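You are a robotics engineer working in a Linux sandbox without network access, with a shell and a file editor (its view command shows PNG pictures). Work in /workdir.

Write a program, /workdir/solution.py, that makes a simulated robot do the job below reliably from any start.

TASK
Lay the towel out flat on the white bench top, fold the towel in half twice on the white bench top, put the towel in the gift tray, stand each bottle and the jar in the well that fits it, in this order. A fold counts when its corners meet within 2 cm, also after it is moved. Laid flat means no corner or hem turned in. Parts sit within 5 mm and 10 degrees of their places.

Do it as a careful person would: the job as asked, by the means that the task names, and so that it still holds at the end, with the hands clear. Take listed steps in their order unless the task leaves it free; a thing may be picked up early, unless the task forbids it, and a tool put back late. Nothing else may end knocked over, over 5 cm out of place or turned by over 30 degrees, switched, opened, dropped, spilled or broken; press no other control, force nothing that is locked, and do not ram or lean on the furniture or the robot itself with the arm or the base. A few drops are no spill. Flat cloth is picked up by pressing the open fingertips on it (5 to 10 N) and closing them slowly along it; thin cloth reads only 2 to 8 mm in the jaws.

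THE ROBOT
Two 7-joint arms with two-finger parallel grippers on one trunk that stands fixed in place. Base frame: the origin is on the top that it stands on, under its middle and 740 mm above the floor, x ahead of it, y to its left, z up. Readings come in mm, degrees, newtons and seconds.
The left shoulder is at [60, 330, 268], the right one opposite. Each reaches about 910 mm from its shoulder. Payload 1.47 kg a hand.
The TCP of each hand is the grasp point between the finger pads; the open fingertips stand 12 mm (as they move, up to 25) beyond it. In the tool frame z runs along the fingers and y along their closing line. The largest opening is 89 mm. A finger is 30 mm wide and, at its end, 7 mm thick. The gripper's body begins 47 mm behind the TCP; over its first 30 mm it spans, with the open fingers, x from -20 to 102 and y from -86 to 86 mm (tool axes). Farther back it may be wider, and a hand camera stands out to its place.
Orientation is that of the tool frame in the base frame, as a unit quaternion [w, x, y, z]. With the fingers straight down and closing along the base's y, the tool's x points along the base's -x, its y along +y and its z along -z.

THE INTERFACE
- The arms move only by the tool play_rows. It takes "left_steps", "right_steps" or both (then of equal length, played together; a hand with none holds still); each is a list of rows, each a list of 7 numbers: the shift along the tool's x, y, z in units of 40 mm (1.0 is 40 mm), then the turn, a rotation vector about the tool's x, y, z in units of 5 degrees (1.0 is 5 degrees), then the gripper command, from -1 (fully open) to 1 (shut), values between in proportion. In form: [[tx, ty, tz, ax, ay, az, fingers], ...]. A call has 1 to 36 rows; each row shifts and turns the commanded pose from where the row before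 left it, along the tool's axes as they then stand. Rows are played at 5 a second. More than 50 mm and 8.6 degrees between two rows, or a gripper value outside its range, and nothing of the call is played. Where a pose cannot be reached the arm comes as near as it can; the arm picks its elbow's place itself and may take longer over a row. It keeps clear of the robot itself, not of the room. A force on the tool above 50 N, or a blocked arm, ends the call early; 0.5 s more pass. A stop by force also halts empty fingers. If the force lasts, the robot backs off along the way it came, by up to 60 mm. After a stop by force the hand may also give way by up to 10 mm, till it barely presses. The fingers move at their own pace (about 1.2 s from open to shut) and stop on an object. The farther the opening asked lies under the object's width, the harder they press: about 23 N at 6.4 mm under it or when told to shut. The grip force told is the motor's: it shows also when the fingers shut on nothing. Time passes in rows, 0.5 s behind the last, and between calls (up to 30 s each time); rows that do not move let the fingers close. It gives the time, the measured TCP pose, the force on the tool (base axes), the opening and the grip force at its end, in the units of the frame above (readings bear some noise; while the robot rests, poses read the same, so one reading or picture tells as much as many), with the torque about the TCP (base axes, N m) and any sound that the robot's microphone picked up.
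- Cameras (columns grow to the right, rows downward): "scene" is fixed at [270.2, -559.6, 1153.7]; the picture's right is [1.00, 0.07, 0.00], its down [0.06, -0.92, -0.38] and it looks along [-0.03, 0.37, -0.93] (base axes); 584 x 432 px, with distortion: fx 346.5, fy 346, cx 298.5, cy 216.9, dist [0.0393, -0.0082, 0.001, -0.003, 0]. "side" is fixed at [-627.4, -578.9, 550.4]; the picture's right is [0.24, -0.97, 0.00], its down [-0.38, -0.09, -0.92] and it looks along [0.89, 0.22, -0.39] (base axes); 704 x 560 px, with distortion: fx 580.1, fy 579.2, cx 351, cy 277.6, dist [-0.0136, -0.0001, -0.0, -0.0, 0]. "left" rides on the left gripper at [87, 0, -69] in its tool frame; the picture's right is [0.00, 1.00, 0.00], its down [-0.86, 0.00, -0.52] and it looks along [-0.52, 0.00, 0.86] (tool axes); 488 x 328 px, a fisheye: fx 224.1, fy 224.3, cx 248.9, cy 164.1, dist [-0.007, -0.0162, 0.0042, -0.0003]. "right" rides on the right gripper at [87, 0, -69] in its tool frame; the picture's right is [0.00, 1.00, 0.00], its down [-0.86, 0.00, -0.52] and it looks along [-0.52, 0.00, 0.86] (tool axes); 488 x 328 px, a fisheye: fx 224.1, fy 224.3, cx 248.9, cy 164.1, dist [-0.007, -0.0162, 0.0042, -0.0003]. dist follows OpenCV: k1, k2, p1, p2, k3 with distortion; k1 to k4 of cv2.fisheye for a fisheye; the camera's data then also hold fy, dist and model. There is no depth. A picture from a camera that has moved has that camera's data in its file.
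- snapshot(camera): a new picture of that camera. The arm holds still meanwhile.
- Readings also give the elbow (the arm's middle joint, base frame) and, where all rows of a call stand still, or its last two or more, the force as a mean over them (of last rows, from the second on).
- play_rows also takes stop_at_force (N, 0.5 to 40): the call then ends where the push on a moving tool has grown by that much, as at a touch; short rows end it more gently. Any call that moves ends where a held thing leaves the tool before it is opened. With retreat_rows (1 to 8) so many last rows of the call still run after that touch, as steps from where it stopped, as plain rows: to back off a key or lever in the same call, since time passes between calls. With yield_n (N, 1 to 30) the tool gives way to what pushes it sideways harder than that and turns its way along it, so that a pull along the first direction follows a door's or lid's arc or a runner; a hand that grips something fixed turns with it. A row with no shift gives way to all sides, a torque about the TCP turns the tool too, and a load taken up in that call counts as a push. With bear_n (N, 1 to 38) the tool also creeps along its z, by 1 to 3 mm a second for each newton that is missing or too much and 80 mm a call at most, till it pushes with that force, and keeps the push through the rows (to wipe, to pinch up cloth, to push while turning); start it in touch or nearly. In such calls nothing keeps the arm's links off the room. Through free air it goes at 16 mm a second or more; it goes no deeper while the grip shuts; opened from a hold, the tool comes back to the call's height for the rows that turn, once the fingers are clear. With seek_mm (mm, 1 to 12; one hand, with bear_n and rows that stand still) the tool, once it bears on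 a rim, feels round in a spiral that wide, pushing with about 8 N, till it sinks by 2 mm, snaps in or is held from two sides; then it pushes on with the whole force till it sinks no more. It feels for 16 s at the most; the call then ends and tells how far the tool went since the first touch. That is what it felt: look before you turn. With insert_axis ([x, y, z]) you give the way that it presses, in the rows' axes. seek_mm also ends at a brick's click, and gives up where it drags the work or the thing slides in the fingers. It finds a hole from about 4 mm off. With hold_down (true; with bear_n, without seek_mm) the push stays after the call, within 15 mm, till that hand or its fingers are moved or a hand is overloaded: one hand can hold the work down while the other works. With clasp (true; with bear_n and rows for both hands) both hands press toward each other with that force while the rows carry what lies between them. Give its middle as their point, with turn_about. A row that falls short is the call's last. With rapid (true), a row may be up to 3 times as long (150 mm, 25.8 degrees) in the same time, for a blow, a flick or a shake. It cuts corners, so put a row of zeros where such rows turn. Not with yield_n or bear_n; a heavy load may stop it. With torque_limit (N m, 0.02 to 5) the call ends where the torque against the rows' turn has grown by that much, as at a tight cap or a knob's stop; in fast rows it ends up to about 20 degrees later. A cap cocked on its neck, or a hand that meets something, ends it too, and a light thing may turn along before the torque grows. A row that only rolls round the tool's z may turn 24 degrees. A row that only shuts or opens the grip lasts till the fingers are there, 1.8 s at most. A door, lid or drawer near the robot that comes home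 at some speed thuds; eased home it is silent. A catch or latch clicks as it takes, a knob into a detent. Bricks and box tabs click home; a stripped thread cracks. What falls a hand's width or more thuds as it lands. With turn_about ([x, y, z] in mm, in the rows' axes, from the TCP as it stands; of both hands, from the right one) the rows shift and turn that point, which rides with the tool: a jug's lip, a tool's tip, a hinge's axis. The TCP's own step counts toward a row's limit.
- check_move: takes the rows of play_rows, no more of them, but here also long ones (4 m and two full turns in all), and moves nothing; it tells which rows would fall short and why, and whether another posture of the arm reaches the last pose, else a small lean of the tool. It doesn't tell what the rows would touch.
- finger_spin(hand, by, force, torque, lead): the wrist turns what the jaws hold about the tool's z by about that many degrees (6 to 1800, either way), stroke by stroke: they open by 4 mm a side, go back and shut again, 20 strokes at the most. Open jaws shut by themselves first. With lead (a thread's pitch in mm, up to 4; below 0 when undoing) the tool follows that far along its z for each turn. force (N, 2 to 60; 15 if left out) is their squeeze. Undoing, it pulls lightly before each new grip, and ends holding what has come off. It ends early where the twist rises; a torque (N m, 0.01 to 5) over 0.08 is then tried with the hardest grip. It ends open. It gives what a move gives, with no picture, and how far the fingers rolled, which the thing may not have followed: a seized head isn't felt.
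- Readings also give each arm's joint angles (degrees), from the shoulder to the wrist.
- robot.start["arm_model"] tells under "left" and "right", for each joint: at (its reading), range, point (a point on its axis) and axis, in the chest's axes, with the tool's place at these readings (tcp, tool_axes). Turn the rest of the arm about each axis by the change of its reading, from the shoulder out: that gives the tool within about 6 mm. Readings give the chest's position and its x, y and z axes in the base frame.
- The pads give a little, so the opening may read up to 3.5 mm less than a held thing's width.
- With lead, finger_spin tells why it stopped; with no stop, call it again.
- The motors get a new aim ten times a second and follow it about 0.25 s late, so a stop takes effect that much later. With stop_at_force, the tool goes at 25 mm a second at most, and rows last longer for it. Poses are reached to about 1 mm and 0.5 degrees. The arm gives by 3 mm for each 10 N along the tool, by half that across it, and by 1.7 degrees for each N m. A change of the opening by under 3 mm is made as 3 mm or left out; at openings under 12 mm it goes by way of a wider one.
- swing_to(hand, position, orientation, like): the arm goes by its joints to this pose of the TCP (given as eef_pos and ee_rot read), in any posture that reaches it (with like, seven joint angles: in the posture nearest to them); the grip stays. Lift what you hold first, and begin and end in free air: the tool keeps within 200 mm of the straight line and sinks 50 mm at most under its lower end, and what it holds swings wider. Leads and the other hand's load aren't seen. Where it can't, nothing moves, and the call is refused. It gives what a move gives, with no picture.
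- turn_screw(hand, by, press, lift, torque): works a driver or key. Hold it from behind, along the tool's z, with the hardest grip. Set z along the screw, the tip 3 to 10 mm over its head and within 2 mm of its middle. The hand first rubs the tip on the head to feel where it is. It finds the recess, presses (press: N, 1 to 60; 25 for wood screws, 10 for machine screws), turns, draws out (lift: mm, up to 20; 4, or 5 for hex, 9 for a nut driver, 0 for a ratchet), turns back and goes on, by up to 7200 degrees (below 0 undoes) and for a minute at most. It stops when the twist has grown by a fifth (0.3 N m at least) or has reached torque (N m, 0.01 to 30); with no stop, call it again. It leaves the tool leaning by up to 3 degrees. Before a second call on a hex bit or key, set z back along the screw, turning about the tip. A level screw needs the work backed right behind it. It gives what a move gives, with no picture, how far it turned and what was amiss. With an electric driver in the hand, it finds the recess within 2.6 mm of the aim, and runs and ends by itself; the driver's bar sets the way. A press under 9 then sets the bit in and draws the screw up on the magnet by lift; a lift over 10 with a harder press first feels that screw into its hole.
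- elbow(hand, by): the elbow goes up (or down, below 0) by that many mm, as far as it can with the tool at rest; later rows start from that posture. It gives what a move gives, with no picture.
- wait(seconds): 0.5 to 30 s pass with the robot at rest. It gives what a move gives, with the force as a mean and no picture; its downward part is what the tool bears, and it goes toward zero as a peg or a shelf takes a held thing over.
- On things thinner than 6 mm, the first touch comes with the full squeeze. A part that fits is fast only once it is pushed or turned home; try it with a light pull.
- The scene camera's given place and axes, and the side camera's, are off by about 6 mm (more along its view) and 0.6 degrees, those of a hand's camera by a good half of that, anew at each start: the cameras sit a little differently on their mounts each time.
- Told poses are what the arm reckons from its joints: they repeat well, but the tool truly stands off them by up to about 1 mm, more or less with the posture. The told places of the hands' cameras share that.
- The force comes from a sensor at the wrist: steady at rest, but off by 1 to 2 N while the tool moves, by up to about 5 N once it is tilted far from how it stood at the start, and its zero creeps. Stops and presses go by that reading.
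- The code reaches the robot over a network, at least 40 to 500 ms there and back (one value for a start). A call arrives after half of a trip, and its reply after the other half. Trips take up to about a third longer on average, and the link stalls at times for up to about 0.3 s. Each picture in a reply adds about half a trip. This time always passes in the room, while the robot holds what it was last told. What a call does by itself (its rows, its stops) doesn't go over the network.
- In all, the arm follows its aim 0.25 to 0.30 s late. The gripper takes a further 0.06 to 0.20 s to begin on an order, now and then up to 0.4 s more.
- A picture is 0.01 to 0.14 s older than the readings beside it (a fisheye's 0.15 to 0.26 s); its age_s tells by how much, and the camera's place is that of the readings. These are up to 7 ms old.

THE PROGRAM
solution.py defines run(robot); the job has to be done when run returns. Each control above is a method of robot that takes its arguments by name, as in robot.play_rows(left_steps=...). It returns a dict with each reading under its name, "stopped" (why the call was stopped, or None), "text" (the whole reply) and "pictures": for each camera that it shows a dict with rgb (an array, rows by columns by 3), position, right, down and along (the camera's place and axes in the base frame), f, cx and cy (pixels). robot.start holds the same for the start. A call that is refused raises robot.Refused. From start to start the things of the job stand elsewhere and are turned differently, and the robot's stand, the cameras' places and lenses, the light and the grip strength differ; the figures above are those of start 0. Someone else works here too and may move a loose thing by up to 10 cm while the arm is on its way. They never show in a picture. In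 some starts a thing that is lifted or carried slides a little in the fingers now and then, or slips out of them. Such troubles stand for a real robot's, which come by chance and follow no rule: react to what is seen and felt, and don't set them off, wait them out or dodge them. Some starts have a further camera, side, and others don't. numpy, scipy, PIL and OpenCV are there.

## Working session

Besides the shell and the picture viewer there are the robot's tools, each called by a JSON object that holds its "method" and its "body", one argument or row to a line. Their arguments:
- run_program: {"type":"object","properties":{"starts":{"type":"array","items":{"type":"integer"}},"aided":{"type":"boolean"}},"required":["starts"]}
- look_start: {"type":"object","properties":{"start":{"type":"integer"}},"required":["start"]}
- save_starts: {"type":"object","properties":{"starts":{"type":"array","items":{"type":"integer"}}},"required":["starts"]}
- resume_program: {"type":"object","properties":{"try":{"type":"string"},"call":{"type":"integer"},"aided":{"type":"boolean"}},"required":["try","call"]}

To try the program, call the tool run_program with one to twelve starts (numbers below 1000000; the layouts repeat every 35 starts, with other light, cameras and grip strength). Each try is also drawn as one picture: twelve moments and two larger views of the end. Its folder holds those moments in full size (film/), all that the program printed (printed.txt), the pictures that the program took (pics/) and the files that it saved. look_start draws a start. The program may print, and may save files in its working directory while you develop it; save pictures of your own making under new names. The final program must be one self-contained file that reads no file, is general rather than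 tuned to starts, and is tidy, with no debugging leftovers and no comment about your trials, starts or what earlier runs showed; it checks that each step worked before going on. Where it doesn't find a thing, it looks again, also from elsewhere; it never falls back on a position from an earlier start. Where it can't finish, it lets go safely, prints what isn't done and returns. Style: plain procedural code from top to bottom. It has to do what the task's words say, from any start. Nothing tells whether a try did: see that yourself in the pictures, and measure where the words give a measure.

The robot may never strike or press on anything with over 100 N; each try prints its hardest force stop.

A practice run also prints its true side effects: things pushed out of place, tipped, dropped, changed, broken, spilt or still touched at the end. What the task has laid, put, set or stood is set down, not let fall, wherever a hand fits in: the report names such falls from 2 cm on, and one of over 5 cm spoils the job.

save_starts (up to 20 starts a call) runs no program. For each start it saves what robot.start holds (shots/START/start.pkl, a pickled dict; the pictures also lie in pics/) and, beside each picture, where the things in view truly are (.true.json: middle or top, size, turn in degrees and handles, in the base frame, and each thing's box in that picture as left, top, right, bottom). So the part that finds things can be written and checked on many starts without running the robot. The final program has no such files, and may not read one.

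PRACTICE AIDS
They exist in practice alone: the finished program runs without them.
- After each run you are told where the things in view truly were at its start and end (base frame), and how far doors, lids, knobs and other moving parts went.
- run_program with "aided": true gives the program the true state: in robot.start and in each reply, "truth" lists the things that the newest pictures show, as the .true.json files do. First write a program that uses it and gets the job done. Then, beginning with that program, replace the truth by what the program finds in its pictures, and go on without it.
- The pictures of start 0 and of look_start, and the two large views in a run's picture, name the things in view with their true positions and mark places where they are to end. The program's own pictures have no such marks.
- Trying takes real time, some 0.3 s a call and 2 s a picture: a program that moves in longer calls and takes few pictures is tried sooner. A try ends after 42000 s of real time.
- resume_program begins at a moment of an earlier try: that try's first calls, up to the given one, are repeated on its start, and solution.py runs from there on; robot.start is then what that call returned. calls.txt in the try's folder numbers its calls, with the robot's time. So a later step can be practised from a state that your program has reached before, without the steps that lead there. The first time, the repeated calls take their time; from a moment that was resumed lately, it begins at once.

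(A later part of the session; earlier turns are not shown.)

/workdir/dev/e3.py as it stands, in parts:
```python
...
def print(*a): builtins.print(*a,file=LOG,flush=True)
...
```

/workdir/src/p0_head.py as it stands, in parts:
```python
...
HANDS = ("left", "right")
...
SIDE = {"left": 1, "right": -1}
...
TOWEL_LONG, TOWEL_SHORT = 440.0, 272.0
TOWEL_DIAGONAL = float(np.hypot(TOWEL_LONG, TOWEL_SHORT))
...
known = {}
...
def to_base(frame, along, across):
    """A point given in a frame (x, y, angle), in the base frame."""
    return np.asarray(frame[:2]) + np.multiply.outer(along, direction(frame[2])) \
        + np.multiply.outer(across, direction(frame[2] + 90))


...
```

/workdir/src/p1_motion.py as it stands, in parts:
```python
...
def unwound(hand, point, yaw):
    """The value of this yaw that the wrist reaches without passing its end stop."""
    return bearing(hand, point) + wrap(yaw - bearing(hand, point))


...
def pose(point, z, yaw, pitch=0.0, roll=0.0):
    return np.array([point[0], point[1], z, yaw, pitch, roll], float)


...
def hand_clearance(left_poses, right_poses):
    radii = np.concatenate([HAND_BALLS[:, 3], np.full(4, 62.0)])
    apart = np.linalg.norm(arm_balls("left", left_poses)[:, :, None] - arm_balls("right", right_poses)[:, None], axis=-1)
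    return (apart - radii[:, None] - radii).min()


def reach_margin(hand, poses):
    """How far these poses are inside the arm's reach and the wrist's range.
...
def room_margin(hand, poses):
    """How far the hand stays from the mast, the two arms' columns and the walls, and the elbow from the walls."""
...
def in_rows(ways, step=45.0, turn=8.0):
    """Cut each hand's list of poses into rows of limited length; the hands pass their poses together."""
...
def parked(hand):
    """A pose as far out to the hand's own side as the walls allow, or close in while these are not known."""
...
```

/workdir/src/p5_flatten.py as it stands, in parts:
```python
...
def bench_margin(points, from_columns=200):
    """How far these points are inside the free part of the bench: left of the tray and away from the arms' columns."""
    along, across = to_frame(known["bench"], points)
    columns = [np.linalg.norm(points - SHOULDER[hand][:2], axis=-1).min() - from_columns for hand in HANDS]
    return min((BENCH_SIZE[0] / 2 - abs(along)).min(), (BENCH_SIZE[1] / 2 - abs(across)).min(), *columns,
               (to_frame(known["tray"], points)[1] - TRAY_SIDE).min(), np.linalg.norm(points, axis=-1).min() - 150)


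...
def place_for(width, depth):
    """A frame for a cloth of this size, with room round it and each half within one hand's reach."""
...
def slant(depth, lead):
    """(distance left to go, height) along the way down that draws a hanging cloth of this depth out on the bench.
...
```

```bash
cd /workdir; cat src/p4_things.py src/p8_containers.py
```

```text
# ---------------------------------------------------------------- seeing the tray and the containers

def tint(pic, colour):
    """For each pixel, how much it has of a colour: 0 for none, about 1 for the full colour."""
    red, green, blue = np.moveaxis(balanced(pic), -1, 0)
    amount = {"wood": 6 * np.minimum(red - green, green - blue), "teal": 4.5 * (np.minimum(green, blue) - red),
              "purple": 6 * np.minimum(blue - red, 3 * (red - green))}[colour]
    return np.maximum(amount, 0) * unhidden(pic)


def contrast(plane, mm, shape, frame, band):
    """For each point of a plane, how much higher the values are just inside a shape round it than just outside."""
    offsets = grid([0, 0], mm * np.ceil((np.hypot(*shape[:2]) / 2 + np.hypot(*frame[:2]) + band) / mm), mm)
    beyond = [abs(c) - side / 2 + shape[2] for c, side in zip(to_frame(frame, offsets), shape)]
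    distance = np.hypot(*np.maximum(beyond, 0)) + np.minimum(np.maximum(*beyond), 0) - shape[2]
    inside, outside = (abs(distance - sense * band / 2) < band / 2 for sense in (-1, 1))
    return cv2.filter2D(plane, -1, inside / inside.sum() - outside / outside.sum())


def spot(plane, points, shape, angles, band):
    """Where a shape stands out most among the values at a grid of points: its contrast and its frame."""
    responses = np.array([contrast(plane, points[0, 1, 0] - points[0, 0, 0], shape, [0, 0, angle], band) for angle in angles])
    turn, *peak = np.unravel_index(responses.argmax(), responses.shape)
    return responses.max(), np.array([*points[tuple(peak)], angles[turn]])


def fit_rim(pic, image, shape, frame, top, foot, reaches):
    """Fit a shape to the rim where an image falls off outward. Returns its frame, the share that fits and its growth.

    The rim is seen at the height top, except where the shape's side faces the camera: there it is seen at foot.
    """
    ways = direction(np.arange(2.5, 360, 5)).T
    rim = resampled(np.sign(ways) * (np.array(shape[:2]) / 2 - shape[2]) + shape[2] * ways)
    slope = np.roll(rim, -1, 0) - np.roll(rim, 1, 0)
    outward = np.degrees(np.arctan2(-slope[:, 0], slope[:, 1]))
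    frame, growth = np.array(frame, float), 0.0
    for reach in reaches:
        normals, spokes = direction(outward + frame[2]).T, to_base([0, 0, frame[2]], *rim.T)
        points = frame[:2] + spokes + growth * normals
        z = np.where(((pic["position"][:2] - points) * normals).sum(1) > 0, foot, top)[:, None, None]
        ticks = np.arange(-reach - 2, reach + 2.1, 0.25)
        lines = points[:, None] + ticks[:, None] * normals[:, None]
        fall = -np.gradient(cv2.GaussianBlur(sample(pic, image, lines, z), (0, 0), 3, sigmaY=1), axis=1)[:, 8:-8]
        offsets = ticks[8:-8][fall.argmax(1)]
        usable = (fall.max(1) > 0.006) & (sample(pic, unhidden(pic), lines, z).min(1) > 0.99)
        lever = np.radians(spokes[:, 0] * normals[:, 1] - spokes[:, 1] * normals[:, 0])
        effect = np.column_stack([normals, lever, np.ones(len(rim))])
        weights = usable * 1.0
        for width in (4, 2, 1, 0.7, 0.7):
            change = np.linalg.solve((effect.T * weights) @ effect + 0.02 * np.eye(4), (effect.T * weights) @ offsets)
            weights = usable / (1 + ((offsets - effect @ change) / width) ** 2) ** 2
        frame, growth = frame + change[:3], growth + change[3]
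    return frame, (weights > 0.1).mean(), growth


def tray_in(pic, near, half):
    """The tray's frame, pointing away from the robot, as a picture shows it, or None."""
    wood, points = tint(pic, "wood"), grid(near, half, 5)
    plane = sample(pic, np.minimum(2 * wood, 1), points, TRAY_HEIGHT)
    clarity, frame = spot(plane, points, TRAY_SHAPE, range(-90, 90, 3), 20)
    if clarity < 0.4:
        return None
    if pic["model"] != "fisheye":
        return frame
    frame, share, growth = fit_rim(pic, wood, TRAY_SHAPE, frame, TRAY_HEIGHT, 0, (10, 3))
    return frame if share > 0.4 and abs(growth) < 6 else None


def tray_unmoved(pic):
    frame, share, _ = fit_rim(pic, tint(pic, "wood"), TRAY_SHAPE, known["tray"], TRAY_HEIGHT, 0, (10, 3))
    along, across = to_frame(known["tray"], frame)
    return share > 0.3 and abs(along) < 6 and abs(across) < 2.5 and abs(frame[2] - known["tray"][2]) < 1.5


def well_in(pic, name):
    """The frame of the well that fits a container, as a picture shows it, or None."""
    dark = -2 * balanced(pic)[..., 0]
    points = grid(to_base(known["tray"], WELLS_ALONG, 0), 105, 0.75)
    shape = np.add(CONTAINERS[name]["body"], [WELL_PLAY, WELL_PLAY, WELL_PLAY / 2])
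    frame = spot(sample(pic, dark, points, TRAY_HEIGHT), points, shape, [known["tray"][2] + 90], 2.0)[1]
    frame, share, growth = fit_rim(pic, dark, shape, frame, TRAY_HEIGHT, TRAY_HEIGHT, (2.5, 1.5))
    return np.array([*frame[:2], known["tray"][2] + 90]) if share > 0.7 and abs(growth) < 1.8 else None


def cap_colour(pic, name, points, z):
    """How much a picture has of a container's cap's colour at points of a level plane over the bench (0 to 1)."""
    along, across = to_frame(known["bench"], points)
    over_bench = (abs(along) < BENCH_SIZE[0] / 2 + 30) & (abs(across) < BENCH_SIZE[1] / 2 + 30)
    return sample(pic, np.minimum(2 * tint(pic, CONTAINERS[name]["colour"]), 1), points, z) * over_bench


def cap_in(pic, name, near, half, floor=0.0, rough=False):
    """The frame of a container that stands on the bench, or at the height floor, as a picture shows its cap, or None."""
    kind, points = CONTAINERS[name], grid(near, half, 2)
    top, foot = floor + kind["height"], floor + kind["height"] - kind["skirt"]
    angles = [0] if is_round(name) else range(0, 180, 15)
    clarity, frame = spot(cap_colour(pic, name, points, (top + foot) / 2), points, kind["cap"], angles, 10)
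    if clarity < 0.4 or rough:
        return frame if clarity >= 0.4 else None
    frame, share, growth = fit_rim(pic, tint(pic, kind["colour"]), kind["cap"], frame, top, foot, (6, 3, 2))
    _, green, blue = sample(pic, balanced(pic), grid(frame, 7, 1), top).mean((0, 1))
    pale_label = kind["colour"] == "purple" and green > 0.7 * blue
    return frame if share > 0.6 and abs(growth) < 2.5 and not pale_label else None


def lying_in(pic, name, near, half, floor=0.0):
    """The frame, pointing to the cap, and the width of a container that a picture shows on its side, or (None, 0)."""
    kind, mm = CONTAINERS[name], 2.0 if half < 250 else 4.0
    points, z = grid(near, half, mm), floor + kind["body"][1] / 2
    caps, bodies = cap_colour(pic, name, points, z), sample(pic, balanced(pic) @ np.float32(kind["shade"]), points, z)
    length, best = kind["height"] - kind["skirt"], (0.28, None, 0)
    for side, angle in itertools.product((0,) if is_round(name) else (0, 1), range(0, 360, 10)):
        cap = contrast(caps, mm, (kind["skirt"], kind["cap"][side], 1), [*length / 2 * direction(angle), angle], 6)
        body = contrast(bodies, mm, (length, kind["body"][side], 1), [*-kind["skirt"] / 2 * direction(angle), angle], 6)
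        response = np.sqrt(np.maximum(cap, 0) * np.maximum(body, 0))
        if response.max() > best[0]:
            best = response.max(), np.array([*points.reshape(-1, 2)[response.argmax()], angle]), kind["body"][side]
    return best[1:]


def is_round(name):
    return CONTAINERS[name]["body"][0] == CONTAINERS[name]["body"][1]


def look_at_tray():
    """Measure the tray from above, after finding it again if it is not where it was."""
    for attempt in range(4):
        pic = look_down(to_base(known["tray"], 20, 0), 340, known["tray"][2] + np.array([90, -90]), ["right"])[1]
        frame = tray_in(pic, known["tray"][:2], 330)
        if frame is not None:
            known["tray"] = frame
            return pic
        travel({})
        known["tray"] = search_tray()
    raise Trouble("the tray is not to be seen")


def search_tray():
    """The tray's rough frame, from the fixed camera or else from the right hand's."""
    frame = tray_in(picture("scene"), (400, -300), 700)
    for turn in (0, 40, -40):
        if frame is None:
            point = SHOULDER["right"][:2] + 300 * direction(turn)
            travel({"right": view_pose("right", point, 480, turn)}, height=300)
            frame = tray_in(picture("right"), point, 500)
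        if frame is None:
            frame = tray_in(picture("scene"), (400, -300), 700)
    if frame is None:
        raise Trouble("the tray is not to be seen")
    return frame


def calibrate_right_camera():
    """Find how the right camera sits on its mount: the offset with which all views put the wells at the same places.

    Returns these places.
    """
    def places(offset):
        found = []
        for pic, wells in views:
            true = remounted(pic, offset)
            rays = (wells - pic["position"]) @ camera_axes(pic) @ camera_axes(true).T
            found.append(true["position"] + rays * (TRAY_HEIGHT - true["position"][2]) / rays[:, 2:])
        return np.array(found)

    def disagreement(offset):
        spread = places(offset) - places(offset).mean(0)
        return np.concatenate([spread.ravel() / 0.3, offset / ([3.5] * 3 + [0.4] * 3)])

    for _ in range(3):
        views = []
        for along, height, turn in (0, 380, 90), (-140, 235, 90), (0, 235, 90), (0, 235, 0), (0, 235, -90), (-140, 235, -90):
            point = to_base(known["tray"], WELLS_ALONG + along, 0)
            pic = look_down(point, height, [known["tray"][2] + turn], ["right"])[1]
            wells = [well_in(pic, name) for name in CONTAINERS]
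            if all(well is not None for well in wells):
                views.append((pic, np.array([[*well[:2], TRAY_HEIGHT] for well in wells])))
        fit = least_squares(disagreement, np.zeros(6)) if len(views) > 3 else None
        if fit and abs(fit.fun).max() < 6:
            known["mount"]["right"] = fit.x
            return places(fit.x).mean(0)
        look_at_tray()
    raise Trouble("the wells are not to be seen")


def survey():
    """Find the tray, its wells and the bench on which it stands square."""
    known["tray"] = search_tray()
    known["bench"] = np.array([*to_base(known["tray"], *BENCH_FROM_TRAY), known["tray"][2]])
    look_at_tray()
    wells = calibrate_right_camera()
    look_at_tray()
    known["wells"] = {name: to_frame(known["tray"], well) for name, well in zip(CONTAINERS, wells)}
    return True
# ---------------------------------------------------------------- finding the containers

def well_of(name):
    return np.array([*to_base(known["tray"], *known["wells"][name]), known["tray"][2] + 90])


def floors_under(name, point):
    """The heights on which a container may rest at a point: the bench, its well, or the towel and the floor beside it."""
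    if np.linalg.norm(point[:2] - well_of(name)[:2]) < 11:
        return [TRAY_FLOOR]
    along, across = to_frame(known["tray"], point)
    return [TRAY_HEIGHT, TRAY_FLOOR + 2] if abs(along) < TRAY_SHAPE[0] / 2 and abs(across) < TRAY_SIDE else [0.0]


def container_in(pic, name, near, floors):
    """A container's frame, the height of what it rests on and its width if it lies on its side, or None."""
    for floor in floors:
        frame = cap_in(pic, name, near, 200, floor)
        if frame is not None:
            return {"frame": frame, "floor": floor, "lying": 0}
    frame, width = lying_in(pic, name, near, 200, floors[0])
    return {"frame": frame, "floor": floors[0], "lying": width} if width else None


def look_at_container(name, point):
    """How a container near a point stands or lies, seen from close above it, or None. Others in view are noted too."""
    for _ in range(3):
        floors, yaws = floors_under(name, point), bearing("right", point) + np.arange(-150, 151, 30)
        pic = look_down(point[:2], floors[0] + CONTAINERS[name]["height"] + 200, yaws, ["right"])[1]
        for other, found in known["containers"].items():
            seen = None if other == name else cap_in(pic, other, found["frame"][:2], 130, found["floor"])
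            if seen is not None and not found["lying"]:
                found["frame"] = seen
        found = container_in(pic, name, point[:2], floors)
        if not found or np.linalg.norm(found["frame"][:2] - point[:2]) < 20 and floors_under(name, found["frame"]) == floors:
            return found
        point = found["frame"]
    return None


def container_guesses(name):
    """Places where a container may be: where it was, then what the fixed camera and views from above show."""
    if name in known["containers"]:
        yield known["containers"][name]["frame"]
    for view in None, (0, -200), None, (0, 60), (-220, -130), (170, -150), None, (-220, 60), (0, 350), (-420, -130):
        if view is None:
            pic, point, half = picture("scene"), known["bench"][:2], 760
        else:
            point, half = to_base(known["tray"], *view), 330
            pic = look_down(point, 430, bearing("right", point) + np.arange(-120, 121, 40), ["right"])[1]
        yield cap_in(pic, name, point, half, rough=True)
        yield lying_in(pic, name, point, half)[0]


def find_container(name):
    """Note how a container stands or lies. False if it is not to be seen."""
    for guess in container_guesses(name):
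        found = None if guess is None else look_at_container(name, guess)
        if found:
            known["containers"][name] = found
            return True
    known["containers"].pop(name, None)
    return False


def in_its_well(name):
    found = known["containers"].get(name)
    return bool(found) and found["floor"] == TRAY_FLOOR and not found["lying"]


# ---------------------------------------------------------------- planning how to take a container
# A plan has the grip, the width between the jaws, how far the container reaches under the TCP (hold) and round it, the
# hand's turn at the well (seat) and a spare pose on the bench. With no seat, it is set down there to be taken anew.

HAND_RISE = 120.0       # a hand raised by this much from a grip passes over the containers
CARRY_FOOT = 44.0       # the height of a carried container's foot, unless another is in its way
JAW_PLAY = 16.0         # how much wider than a container the jaws are opened
RIGHTING = (-25, 65)    # the hand's pitch when it takes a lying container and when it has stood it up


def hand_points(gap):
    """Points all over the fingers, their links, the body, the camera and the wrist, in the tool frame."""
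    boxes = [(-15, 15, gap / 2, gap / 2 + 12, -15, 25), (-16, 16, gap / 2, gap / 2 + 28, -47, -15),
             (-20, 20, 0, 86, -77, -47), (20, 102, 0, 30, -90, -47), (-45, 45, 0, 45, -280, -77)]
    points = np.array([point for box in boxes for point in itertools.product(
        *(np.linspace(low, high, min(int((high - low) / 15) + 2, 7)) for low, high in zip(box[::2], box[1::2])))])
    return np.vstack([points, points * [1, -1, 1]])


def off_the_column(p, radius=260):
    """A pose of the right hand, moved forward if it is nearer to its column than this."""
    x, y = SHOULDER["right"][:2]
    return np.array([max(p[0], x + np.sqrt(radius ** 2 - (p[1] - y) ** 2)), *p[1:]]) if abs(p[1] - y) < radius else p


def others_than(name):
    """The other containers as upright cylinders: middle, radius and the height of the top."""
    for other, found in known["containers"].items():
        sizes = CONTAINERS[other]["body"][0], CONTAINERS[other]["height"]
        breadth, height = sizes[::-1] if found["lying"] else sizes
        if other != name:
            yield found["frame"][:2], breadth / 2 + 2, found["floor"] + height


def margin_at(name, p, width):
    """How far the right hand, open round a container, stays from the limits of reach, the tray and the other containers."""
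    above, points = at_height(p, p[2] + HAND_RISE), p[:3] + hand_points(width + JAW_PLAY) @ tool_axes(p[3:]).T
    along, across = to_frame(known["tray"], points)
    sideways = abs(np.sin(np.radians(p[3] - bearing("right", p))))
    return min(way_margin({"right": [p, above, off_the_column(above)]}),
               np.linalg.norm(p[:2] - SHOULDER["right"][:2]) - 90 - 65 * sideways,
               5 * np.max([abs(along) - TRAY_SHAPE[0] / 2, abs(across) - TRAY_SIDE, points[:, 2] - TRAY_HEIGHT], axis=0).min(),
               *(np.maximum(np.linalg.norm(points[:, :2] - middle, axis=1) - radius, points[:, 2] - top).min()
                 for middle, radius, top in others_than(name)))


def free_spot(name):
    """A frame beside the tray, near a container, at which the hand can both take it lying and stand it up."""
    def worth(frame):
        room = [margin_at(name, pose(frame, 38, frame[2], pitch), 46) for pitch in RIGHTING]
        room += [np.linalg.norm(frame[:2] - middle) - radius - 60 for middle, radius, _ in others_than(name)]
        return min(20, *room) - np.linalg.norm(frame[:2] - known["containers"][name]["frame"][:2]) / 40

    points = [to_base(known["tray"], along, across) for across in (-185, 220, 320) for along in (-100, -30, 40, 110, 220)]
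    return max((np.array([*point, bearing("right", point) + turn]) for point in points for turn in (105, -105)), key=worth)


def over_well(well, turn, hold, pitch):
    return pose(well, TRAY_FLOOR + hold, unwound("right", well, well[2] + turn), pitch)


def plans_for_standing(name):
    def width_at(turn):
        return kind["body"][0] if is_round(name) else abs(direction(turn)) @ kind["body"][1::-1]

    kind, found, well, spot = CONTAINERS[name], known["containers"][name], well_of(name), free_spot(name)
    point = found["frame"][:2]
    for pitch in (0, -12, 12, -24, 24, -33):
        hold = kind["grip"] + 15 * abs(np.sin(np.radians(pitch)))
        seats = {turn: margin_at(name, over_well(well, turn, hold, pitch), width_at(turn))
                 for turn in range(0, 360, 15 if is_round(name) else 90)}
        spare = max((pose(spot, hold, bearing("right", spot) + turn, pitch) for turn in (0, 45, -45, 90, -90)),
                    key=lambda p: min(margin_at(name, p, 46), 15))
        for turn in range(0, 360, 15):
            grip = pose(point, found["floor"] + hold, unwound("right", point, found["frame"][2] + turn), pitch)
            margin = margin_at(name, grip, width_at(turn))
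            cost = abs(pitch) / 5 + width_at(turn) / 6 + abs(grip[3] - bearing("right", point)) / 100
            plan = {"grip": grip, "width": width_at(turn), "hold": hold, "round": 24, "spare": spare}
            yield {**plan, "margin": margin, "cost": cost + 40, "seat": None}
            if turn in seats:
                seat = max((other for other in seats if is_round(name) or (other - turn) % 180 == 0),
                           key=lambda other: min(seats[other], 15) - abs(wrap(2 * other)) / 90
                           - abs(unwound("right", well, well[2] + other) - grip[3]) / 200)
                yield {**plan, "margin": min(margin, seats[seat]), "cost": cost, "seat": seat}


def plans_for_lying(name):
    """Plans that stand a lying container up or, where there is no room for that, lay it down on the free bench."""
    kind, found, spot = CONTAINERS[name], known["containers"][name], free_spot(name)
    frame, height = found["frame"], max(32, kind["body"][1] / 2 + 14)
    for (turn, pitch), off in itertools.product(((0, RIGHTING[0]), (0, 0), (180, 0), (0, 15), (180, -15)), (0, 20, -20)):
        if abs(off) < kind["height"] / 4:
            righting = pitch == RIGHTING[0]
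            point = to_base(frame, off + 10 * righting, 0)
            grip = pose(point, 1.25 * found["floor"] + height, unwound("right", point, frame[2] + turn), pitch)
            spare = pose(spot, kind["height"] / 2 + off + 10, spot[2], RIGHTING[1]) if righting \
                else pose(spot, height, unwound("right", spot, spot[2] + turn), pitch)
            yield {"grip": grip, "width": found["lying"], "hold": max(spare[2], height), "round": 70, "spare": spare,
                   "seat": None, "margin": margin_at(name, grip, found["lying"]), "cost": abs(off) / 4 - 30 * righting}


def plans_for(name):
    """The plans by which a container can be taken, the best first."""
    plans = plans_for_lying(name) if known["containers"][name]["lying"] else plans_for_standing(name)
    return sorted((plan for plan in plans if plan["margin"] > -5), key=lambda plan: plan["cost"] - min(plan["margin"], 15))


def readiness(name):
    """3 for a container that has fallen over, 2 if it can go straight to its well, 1 if it can be taken at all."""
    if known["containers"][name]["lying"]:
        return 3
    return max((1 + (plan["seat"] is not None) for plan in plans_for(name)), default=0)


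# ---------------------------------------------------------------- standing the containers in their wells

def still_held(name):
    return gap_of("right") > max(CONTAINERS[name]["body"][1] - 5, known["gap"]["right"] + 2)


def take_container(name, plans):
    """Grip a container by the first of these plans that the arm can follow, and lift it. Returns that plan, or None."""
    kind, found = CONTAINERS[name], known["containers"][name]
    for plan in plans[:12]:
        grip = plan["grip"]
        hover, above = at_height(grip, found["floor"] + kind["height"] + 48), at_height(grip, grip[2] + HAND_RISE)
        travel({"right": off_the_column(above)}, {"right": WIDEST})
        if reachable("right", [above, hover, grip]):
            break
    else:
        raise Trouble(f"the {name} is out of reach")
    go({"right": [above, hover]})
    top = found["floor"] + kind["height"]
    taken = found["lying"] or cap_colour(picture("right"), name, grid(found["frame"], 8, 2), top).mean() > 0.7
    if taken:
        go({"right": [hover] * 2}, {"right": plan["width"] + JAW_PLAY})
        move({"right": [grip]}, step=10, stop_at_force=3)
        taken = pose_of("right")[2] < grip[2] + 8
    if taken:
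        set_fingers({"right": kind["body"][1] - 7}, 6)
        taken = still_held(name) and (plan["seat"] is None or abs(gap_of("right") - plan["width"] + 1) < 4)
        if not taken:
            set_fingers({"right": plan["width"] + JAW_PLAY}, 3)
    held = pose_of("right")
    if taken:
        go({"right": [at_height(held, held[2] + 20)]}, step=15)
        return {**plan, "ahead": to_frame(held[[0, 1, 3]], found["frame"])[0]}
    go({"right": [at_height(held, above[2]), off_the_column(above)]}, step=25)
    return None


def carry(name, plan, stops):
    """Carry a container through these poses, no higher than it and the hand need to pass over the other containers."""
    way = in_rows({"right": [pose_of("right")] * 2 + stops}, 25)["right"]
    load = np.column_stack([plan["round"] * direction(np.arange(0, 360, 30)).T, np.full(12, -plan["hold"])])
    heights = np.full(len(way), plan["hold"] + CARRY_FOOT)
    for k, p in enumerate(way):
        points = np.vstack([hand_points(plan["width"]) @ tool_axes(p[3:]).T, load, load * [0.5, 0.5, 1]])
        for middle, radius, top in others_than(name):
            near = points[np.linalg.norm(p[:2] + points[:, :2] - middle, axis=1) < radius + 12]
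            heights[k] = max(heights[k], top + 15 - near[:, 2].min(initial=np.inf))
    way[:, 2] = maximum_filter1d(heights, 3)
    go({"right": list(way)}, step=26)


def way_round_towel(goal):
    """Stops from where the right hand is to a pose at the wells: away from its column, then along the tray's side."""
    start = off_the_column(pose_of("right"))
    across = to_frame(known["tray"], start)[1]
    beside = [pose(to_base(known["tray"], WELLS_ALONG - 15, 155 * np.sign(across)), *goal[2:])] if abs(across) > 90 else []
    return [start, *(p for p in beside if way_margin({"right": [p]}) > 5), goal]


def look_at_well(name, plan):
    """Carry a container to where the camera sees its well beside it, and measure the well."""
    for _ in range(3):
        well = well_of(name)
        view = over_well(well, plan["seat"], plan["hold"] + CARRY_FOOT, plan["grip"][4])
        camera = view[:3] + tool_axes(view[3:]) @ CAMERA_ON_TOOL
        ahead = (camera[2] - TRAY_HEIGHT) * np.tan(np.radians(view[4] - 8))
        view[:2] += well[:2] - camera[:2] - ahead * direction(view[3])
        views = [view + part * np.array([*(well[:2] - view[:2]), 0, 0, 0, 0]) for part in (0, 0.3, 0.6, 1)]
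        carry(name, plan, way_round_towel(next((p for p in views if way_margin({"right": [p]}) > 5), views[-1])))
        seen = well_in(picture("right"), name)
        if not still_held(name) or seen is not None and np.linalg.norm(seen[:2] - well[:2]) < 6:
            break
        go({"right": [at_height(pose_of("right"), 260)]}, step=25)
        frame = tray_in(picture("right"), known["tray"][:2], 330)
        known["tray"] = search_tray() if frame is None else frame
    return well_of(name) if seen is None else seen


def seat_container(name, plan):
    """Lower a held container into its well, feeling for it if need be, and let it go there if it went in."""
    seated = over_well(look_at_well(name, plan), plan["seat"], plan["hold"], plan["grip"][4])
    seated[:2] -= plan["ahead"] * direction(seated[3])
    carry(name, plan, [seated])
    for shift in [0, 0], [0, 0], [4, 0], [-4, 0], [0, 3], [0, -3]:
        aim = pose(to_base(seated[[0, 1, 3]], *shift), *seated[2:5])
        if not still_held(name):
            return
        go({"right": [at_height(aim, min(pose_of("right")[2] + 4, seated[2] + 40))]}, step=25)
        move({"right": [at_height(aim, seated[2] - 4)]}, step=4, stop_at_force=3)
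        if pose_of("right")[2] > seated[2] + 15 and still_held(name):
            down = -tool_axes(seated[3:])[2]
            play({"right": np.tile(pose_of("right"), (5, 1))}, bear_n=8, seek_mm=3, insert_axis=down.tolist())
        if pose_of("right")[2] < seated[2] + 15:
            known["containers"][name] = {"frame": well_of(name), "floor": TRAY_FLOOR, "lying": 0}
            return set_fingers({"right": gap_of("right") + JAW_PLAY}, 4)


def set_aside(name, plan):
    """Set a held container down on the free bench."""
    spare = plan["spare"]
    carry(name, plan, [off_the_column(pose_of("right")), spare])
    if still_held(name):
        move({"right": [at_height(spare, spare[2] - 12)]}, step=5, stop_at_force=3)
        known["containers"][name] = {"frame": spare[[0, 1, 3]], "floor": 0.0, "lying": 0}
        set_fingers({"right": gap_of("right") + JAW_PLAY}, 4)


def transfer(name, plans):
    """Take a container, bring it to its well or else to the free bench, and raise the hand."""
    plan = take_container(name, plans)
    if plan and plan["seat"] is not None:
        seat_container(name, plan)
    if plan and still_held(name):
        set_aside(name, plan)
    go({"right": [at_height(pose_of("right"), max(pose_of("right")[2], 190))]}, step=25)


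def draw_from_tray(name):
    """Press the shut fingertips on a container that lies against the tray and draw it away."""
    found = known["containers"][name]
    along, across = to_frame(known["tray"], found["frame"])
    beside = abs(across) - TRAY_SIDE > abs(along) - TRAY_SHAPE[0] / 2
    away = known["tray"][2] + (90 * np.sign(across) if beside else 90 - 90 * np.sign(along))
    point = found["frame"][:2] - 8 * direction(away)
    top = max((pose(point, 80, unwound("right", point, away + turn)) for turn in (0, 180)),
              key=lambda p: margin_at(name, p, 0))
    travel({"right": at_height(top, 170)}, {"right": 0})
    go({"right": [top]}, step=25)
    move({"right": [at_height(top, 45)]}, step=5, stop_at_force=2)
    top = pose_of("right")
    move({"right": [top, top, pose(point + 45 * direction(away), *top[2:])]}, step=5, bear_n=3)
    go({"right": [at_height(pose_of("right"), 170)]}, step=25)


def stand_containers():
    """Stand the containers in their wells, in an order in which none passes over a tall one, if they can be taken so."""
    look_at_tray()
    for name in reversed(CONTAINERS):
        find_container(name)
    for _ in range(15):
        waiting = [name for name in CONTAINERS if name in known["containers"] and not in_its_well(name)]
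        if not waiting:
            break
        name = max(waiting, key=readiness)
        if not find_container(name) or in_its_well(name):
            continue
        plans = plans_for(name)
        if not plans and known["containers"][name]["lying"] and not known["containers"][name]["floor"]:
            draw_from_tray(name)
        else:
            transfer(name, plans)
        find_container(name)
    missing = [name for name in CONTAINERS if not in_its_well(name)]
    if missing:
        raise Trouble(f"not in its well: the {' and the '.join(missing)}")
    return True
```

```bash
cd /workdir; ls -td runs/* | head -4; d=$(ls -td runs/* | head -1); head -30 $d/log.txt | cut -c1-220; nproc; free -g
```

```text
runs/089_start104
runs/088_start48
runs/087_start48
runs/086_start61
[c6 9s] tray [538.4, -312.6, 45.0] ([537.0, -311.0, 13.0], -45.0, 0)
[c18 33s] mount [1.72, 2.38, 4.86, 0.22, -0.42, -0.01] [[589.6, -165.6], [681.0, -257.3], [631.9, -207.9]]
[c20 36s] tray [537.8, -309.6, 45.0] ([537.0, -311.0, 13.0], -45.0, 0)
[c24 43s] #0 look area 0.27 True ([[198, 91, 3], [144, 203, 4], [-9, 67, 3], [240, 44, 23]], 0.27, 58.0)
[c29 58s]  pinch True l [154, 127, 60, -66] gap 6.8/23N F[1, 0, 0]
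[c30 65s]  let_go l [423, 38, 90, -65] gap 6.8/22N F[0, 0, 0]
[c32 69s] fetch
[c36 73s] #1 look area 0.22 True ([[431, 80, 3], [450, 94, 3], [383, -15, 3], [405, 32, 3]], 0.22, 92.0)
[c41 88s]  pinch True l [453, 48, 68, -23] gap 8.4/24N F[0, 0, 0]
[c42 93s]  let_go l [423, 38, 90, -23] gap 8.4/24N F[0, 0, 0]
[c44 96s] fetch
[c48 102s] #2 look area 0.24 True ([[437, 78, 5], [402, 86, 6], [390, -4, 3], [375, 52, 3]], 0.24, 91.0)
[c53 115s]  pinch True l [424, 66, 67, -11] gap 9.6/25N F[0, 0, 0]
[c54 120s]  let_go l [424, 38, 91, -11] gap 9.6/25N F[0, 0, 0]
[c56 124s] fetch
[c60 128s] #3 look area 0.18 True ([[392, 54, 21], [375, 68, 3], [374, -19, 3], [353, 22, 3]], 0.18, 92.0)
[c66 143s]  pinch True l [419, 57, 71, 0] gap 16.8/24N F[0, 0, 0]
[c67 148s]  let_go l [423, 39, 91, 0] gap 16.8/24N F[0, 0, 0]
[c69 152s] fetch
[c72 155s] #4 look area 0.18 True ([[381, 27, 35], [360, 65, 4], [361, -16, 3], [338, 10, 4]], 0.17, 85.0)
[c77 169s]  pinch True l [394, 56, 75, 10] gap 13.6/24N F[0, 0, 0]
[c78 174s]  let_go l [423, 38, 90, 10] gap 13.6/23N F[0, 0, 0]
[c80 177s] fetch
[c83 180s] #5 look area 0.19 True ([[411, 26, 32], [380, 46, 28], [362, 25, 3], [393, 31, 2]], 0.18, 72.0)
[c89 196s]  pinch True l [419, 46, 75, -97] gap 15.6/22N F[1, 0, 0]
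[c90 201s]  let_go l [423, 39, 90, -96] gap 15.6/21N F[0, 0, 0]
[c92 204s] fetch
[c96 209s] #6 look area 0.20 True ([[379, 7, 55], [419, 39, 3], [373, -23, 3], [421, 9, 3]], 0.2, 74.0)
[c102 224s]  pinch True l [428, 42, 65, -84] gap 12.8/20N F[0, 0, -1]
[c103 229s]  let_go l [424, 39, 91, -84] gap 12.4/20N F[0, 0, -1]
2
               total        used        free      shared  buff/cache   available
Mem:               3           0           3           0           0           3
Swap:              0           0           0
```

```bash
cd /workdir
cat > tools/sweep1.py <<'E'
import glob,time,numpy as np
exec('\n'.join(open(f).read() for f in sorted(glob.glob('src/p*.py'))))
np.set_printoptions(suppress=True,precision=0)
TR=[(360,-600,0),(360,-400,0),(360,-300,0),(360,-250,0),(360,-200,0),(360,-150,0),(310,-550,0),(260,-500,0),(607,-382,45),(537,-311,45)]
for tray in TR:
    known.clear(); known.update(places={},tray=np.array(tray,float)); known['bench']=np.array([*to_base(tray,-40,350),tray[2]])
    frame=place_for(540,200); f=place_for(TOWEL_LONG,TOWEL_SHORT)
    print(tray,'frame',frame,'flat',f,'park',parked('left')[[0,1,3]],parked('right')[[0,1,3]])
    for hand in HANDS:
        out=[]
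        for lead,end,shift in itertools.product((110,0,-60),(270,190),(0,)):
            line=[(to_base(frame,shift,SIDE[hand]*(back-end)),z) for back,z in slant(TOWEL_DIAGONAL+10,lead)]
            best=None
            for t in (90,-90):
                yaw=unwound(hand,line[-1][0],frame[2]+90*SIDE[hand]+t)
                way=[pose(p,z,yaw) for p,z in line]; r=in_rows({hand:[way[0],*way]},60,15)[hand]
                m=[reach_margin(hand,r),room_margin(hand,r),hand_clearance(*(r if h==hand else parked(h) for h in HANDS))-15,bench_margin(line[0][0])-30]
                if best is None or min(m)>min(best): best=m
            out.append('%d/%d:%s'%(lead,end,np.int32(best).tolist()))
        print('  ',hand[0],*out)
E
python3 tools/sweep1.py
```

```text
(360, -600, 0) frame [420.   0.   0.] flat [440.   0.   0.] park [265. 535.   0.] [ 265. -535.    0.]
   l 110/270:[21, 180, 199, -17] 110/190:[-94, 165, 259, -97] 0/270:[21, 180, 199, 92] 0/190:[29, 180, 259, 12] -60/270:[20, 152, 199, 150] -60/190:[28, 180, 259, 72]
   r 110/270:[21, 180, 199, 90] 110/190:[19, 180, 259, 10] 0/270:[21, 180, 199, 135] 0/190:[29, 180, 259, 120] -60/270:[20, 180, 199, 150] -60/190:[28, 180, 259, 132]
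(360, -400, 0) frame [420.  40.   0.] flat [440.   0.   0.] park [265. 535.   0.] [ 265. -535.    0.]
   l 110/270:[24, 180, 228, 140] 110/190:[11, 180, 292, 62] 0/270:[29, 180, 228, 130] 0/190:[27, 180, 292, 134] -60/270:[25, 180, 228, 139] -60/190:[29, 180, 292, 130]
   r 110/270:[-13, 180, 172, -69] 110/190:[24, 180, 228, -149] 0/270:[-13, 180, 172, 40] 0/190:[29, 180, 228, -39] -60/270:[-13, 180, 172, 100] -60/190:[25, 180, 228, 20]
(360, -300, 0) frame [420. 140.   0.] flat [460. 100.   0.] park [265. 535.   0.] [ 265. -535.    0.]
   l 110/270:[7, 180, 309, 142] 110/190:[-15, 180, 338, 62] 0/270:[25, 180, 309, 138] 0/190:[13, 180, 338, 162] -60/270:[29, 180, 309, 130] -60/190:[23, 180, 338, 142]
   r 110/270:[-102, 180, 111, -69] 110/190:[-30, 180, 159, -149] 0/270:[-102, 180, 111, 40] 0/190:[-30, 180, 159, -39] -60/270:[-102, 180, 111, 100] -60/190:[-30, 180, 159, 20]
(360, -250, 0) frame [400. 200.   0.] flat [460. 140.   0.] park [265. 535.   0.] [ 265. -535.    0.]
   l 110/270:[0, 200, 324, 132] 110/190:[-29, 200, 356, 52] 0/270:[26, 200, 324, 136] 0/190:[8, 200, 356, 162] -60/270:[34, 200, 324, 118] -60/190:[22, 200, 356, 144]
   r 110/270:[-148, 163, 72, -59] 110/190:[-75, 163, 108, -139] 0/270:[-148, 163, 72, 50] 0/190:[-75, 105, 108, -29] -60/270:[-148, 163, 72, 110] -60/190:[-75, 105, 108, 30]
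(360, -200, 0) frame [400. 240.   0.] flat [440. 200.   0.] park [265. 535.   0.] [ 265. -535.    0.]
   l 110/270:[-13, 200, 340, 142] 110/190:[-46, 200, 373, 62] 0/270:[18, 200, 340, 153] 0/190:[-3, 200, 373, 172] -60/270:[29, 200, 340, 129] -60/190:[13, 200, 373, 163]
   r 110/270:[-185, 163, 47, -69] 110/190:[-111, 163, 87, -149] 0/270:[-185, 163, 47, 40] 0/190:[-111, 163, 87, -39] -60/270:[-185, 163, 47, 100] -60/190:[-111, 163, 87, 20]
(360, -150, 0) frame [400. 300.   0.] flat [440. 240.   0.] park [265. 535.   0.] [ 304. -419.   20.]
   l 110/270:[-37, 200, 336, 132] 110/190:[-75, 200, 410, 52] 0/270:[2, 200, 336, 184] 0/190:[-25, 200, 410, 162] -60/270:[18, 200, 336, 153] -60/190:[-3, 200, 410, 196]
   r 110/270:[-241, 163, 6, -59] 110/190:[-166, 163, 59, -139] 0/270:[-241, 163, 6, 50] 0/190:[-166, 163, 59, -29] -60/270:[-241, 163, 6, 110] -60/190:[-166, 163, 59, 30]
(310, -550, 0) frame [420.   0.   0.] flat [440.   0.   0.] park [265. 535.   0.] [ 265. -535.    0.]
   l 110/270:[21, 130, 199, 32] 110/190:[19, 130, 259, -47] 0/270:[21, 130, 199, 135] 0/190:[29, 130, 259, 62] -60/270:[20, 152, 199, 150] -60/190:[28, 130, 259, 122]
   r 110/270:[21, 130, 199, 40] 110/190:[19, 130, 259, -39] 0/270:[21, 130, 199, 135] 0/190:[29, 130, 259, 70] -60/270:[20, 130, 199, 150] -60/190:[28, 130, 259, 130]
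(260, -500, 0) frame [420.   0.   0.] flat [400.   0.   0.] park [265. 535.   0.] [ 265. -535.    0.]
   l 110/270:[21, 80, 199, 82] 110/190:[19, 80, 259, 2] 0/270:[21, 80, 199, 135] 0/190:[29, 80, 259, 112] -60/270:[20, 138, 199, 150] -60/190:[28, 80, 259, 132]
   r 110/270:[21, 80, 199, -9] 110/190:[19, 80, 259, -89] 0/270:[21, 80, 199, 100] 0/190:[29, 80, 259, 20] -60/270:[20, 80, 199, 150] -60/190:[28, 80, 259, 80]
(607, -382, 45) frame [420.   0.  45.] flat [400. -40.  30.] park [268. 233. -75.] [ 265. -535.    0.]
   l 110/270:[-37, -43, 294, -117] 110/190:[-102, -99, 301, -192] 0/270:[-37, 64, 342, -8] 0/190:[2, -14, 298, -87] -60/270:[-37, 102, 342, 51] -60/190:[42, 45, 296, -28]
   r 110/270:[-132, 41, -27, -107] 110/190:[-171, 102, 27, -187] 0/270:[-89, 41, -27, 2] 0/190:[-119, 102, 27, -77] -60/270:[-70, 41, -27, 62] -60/190:[-96, 102, 27, -17]
(537, -311, 45) frame [340. -20.   0.] flat [400.  40.  45.] park [275. 330. -75.] [ 265. -535.    0.]
   l 110/270:[-52, -42, 153, -3] 110/190:[-98, -99, 217, -59] 0/270:[13, 34, 153, 61] 0/190:[-34, -21, 217, 17] -60/270:[40, 71, 153, 84] -60/190:[1, 20, 217, 56]
   r 110/270:[59, 8, 25, -54] 110/190:[48, 64, 79, -110] 0/270:[61, 8, 25, 23] 0/190:[61, 64, 79, -32] -60/270:[24, 32, 25, 65] -60/190:[61, 64, 79, 9]
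```

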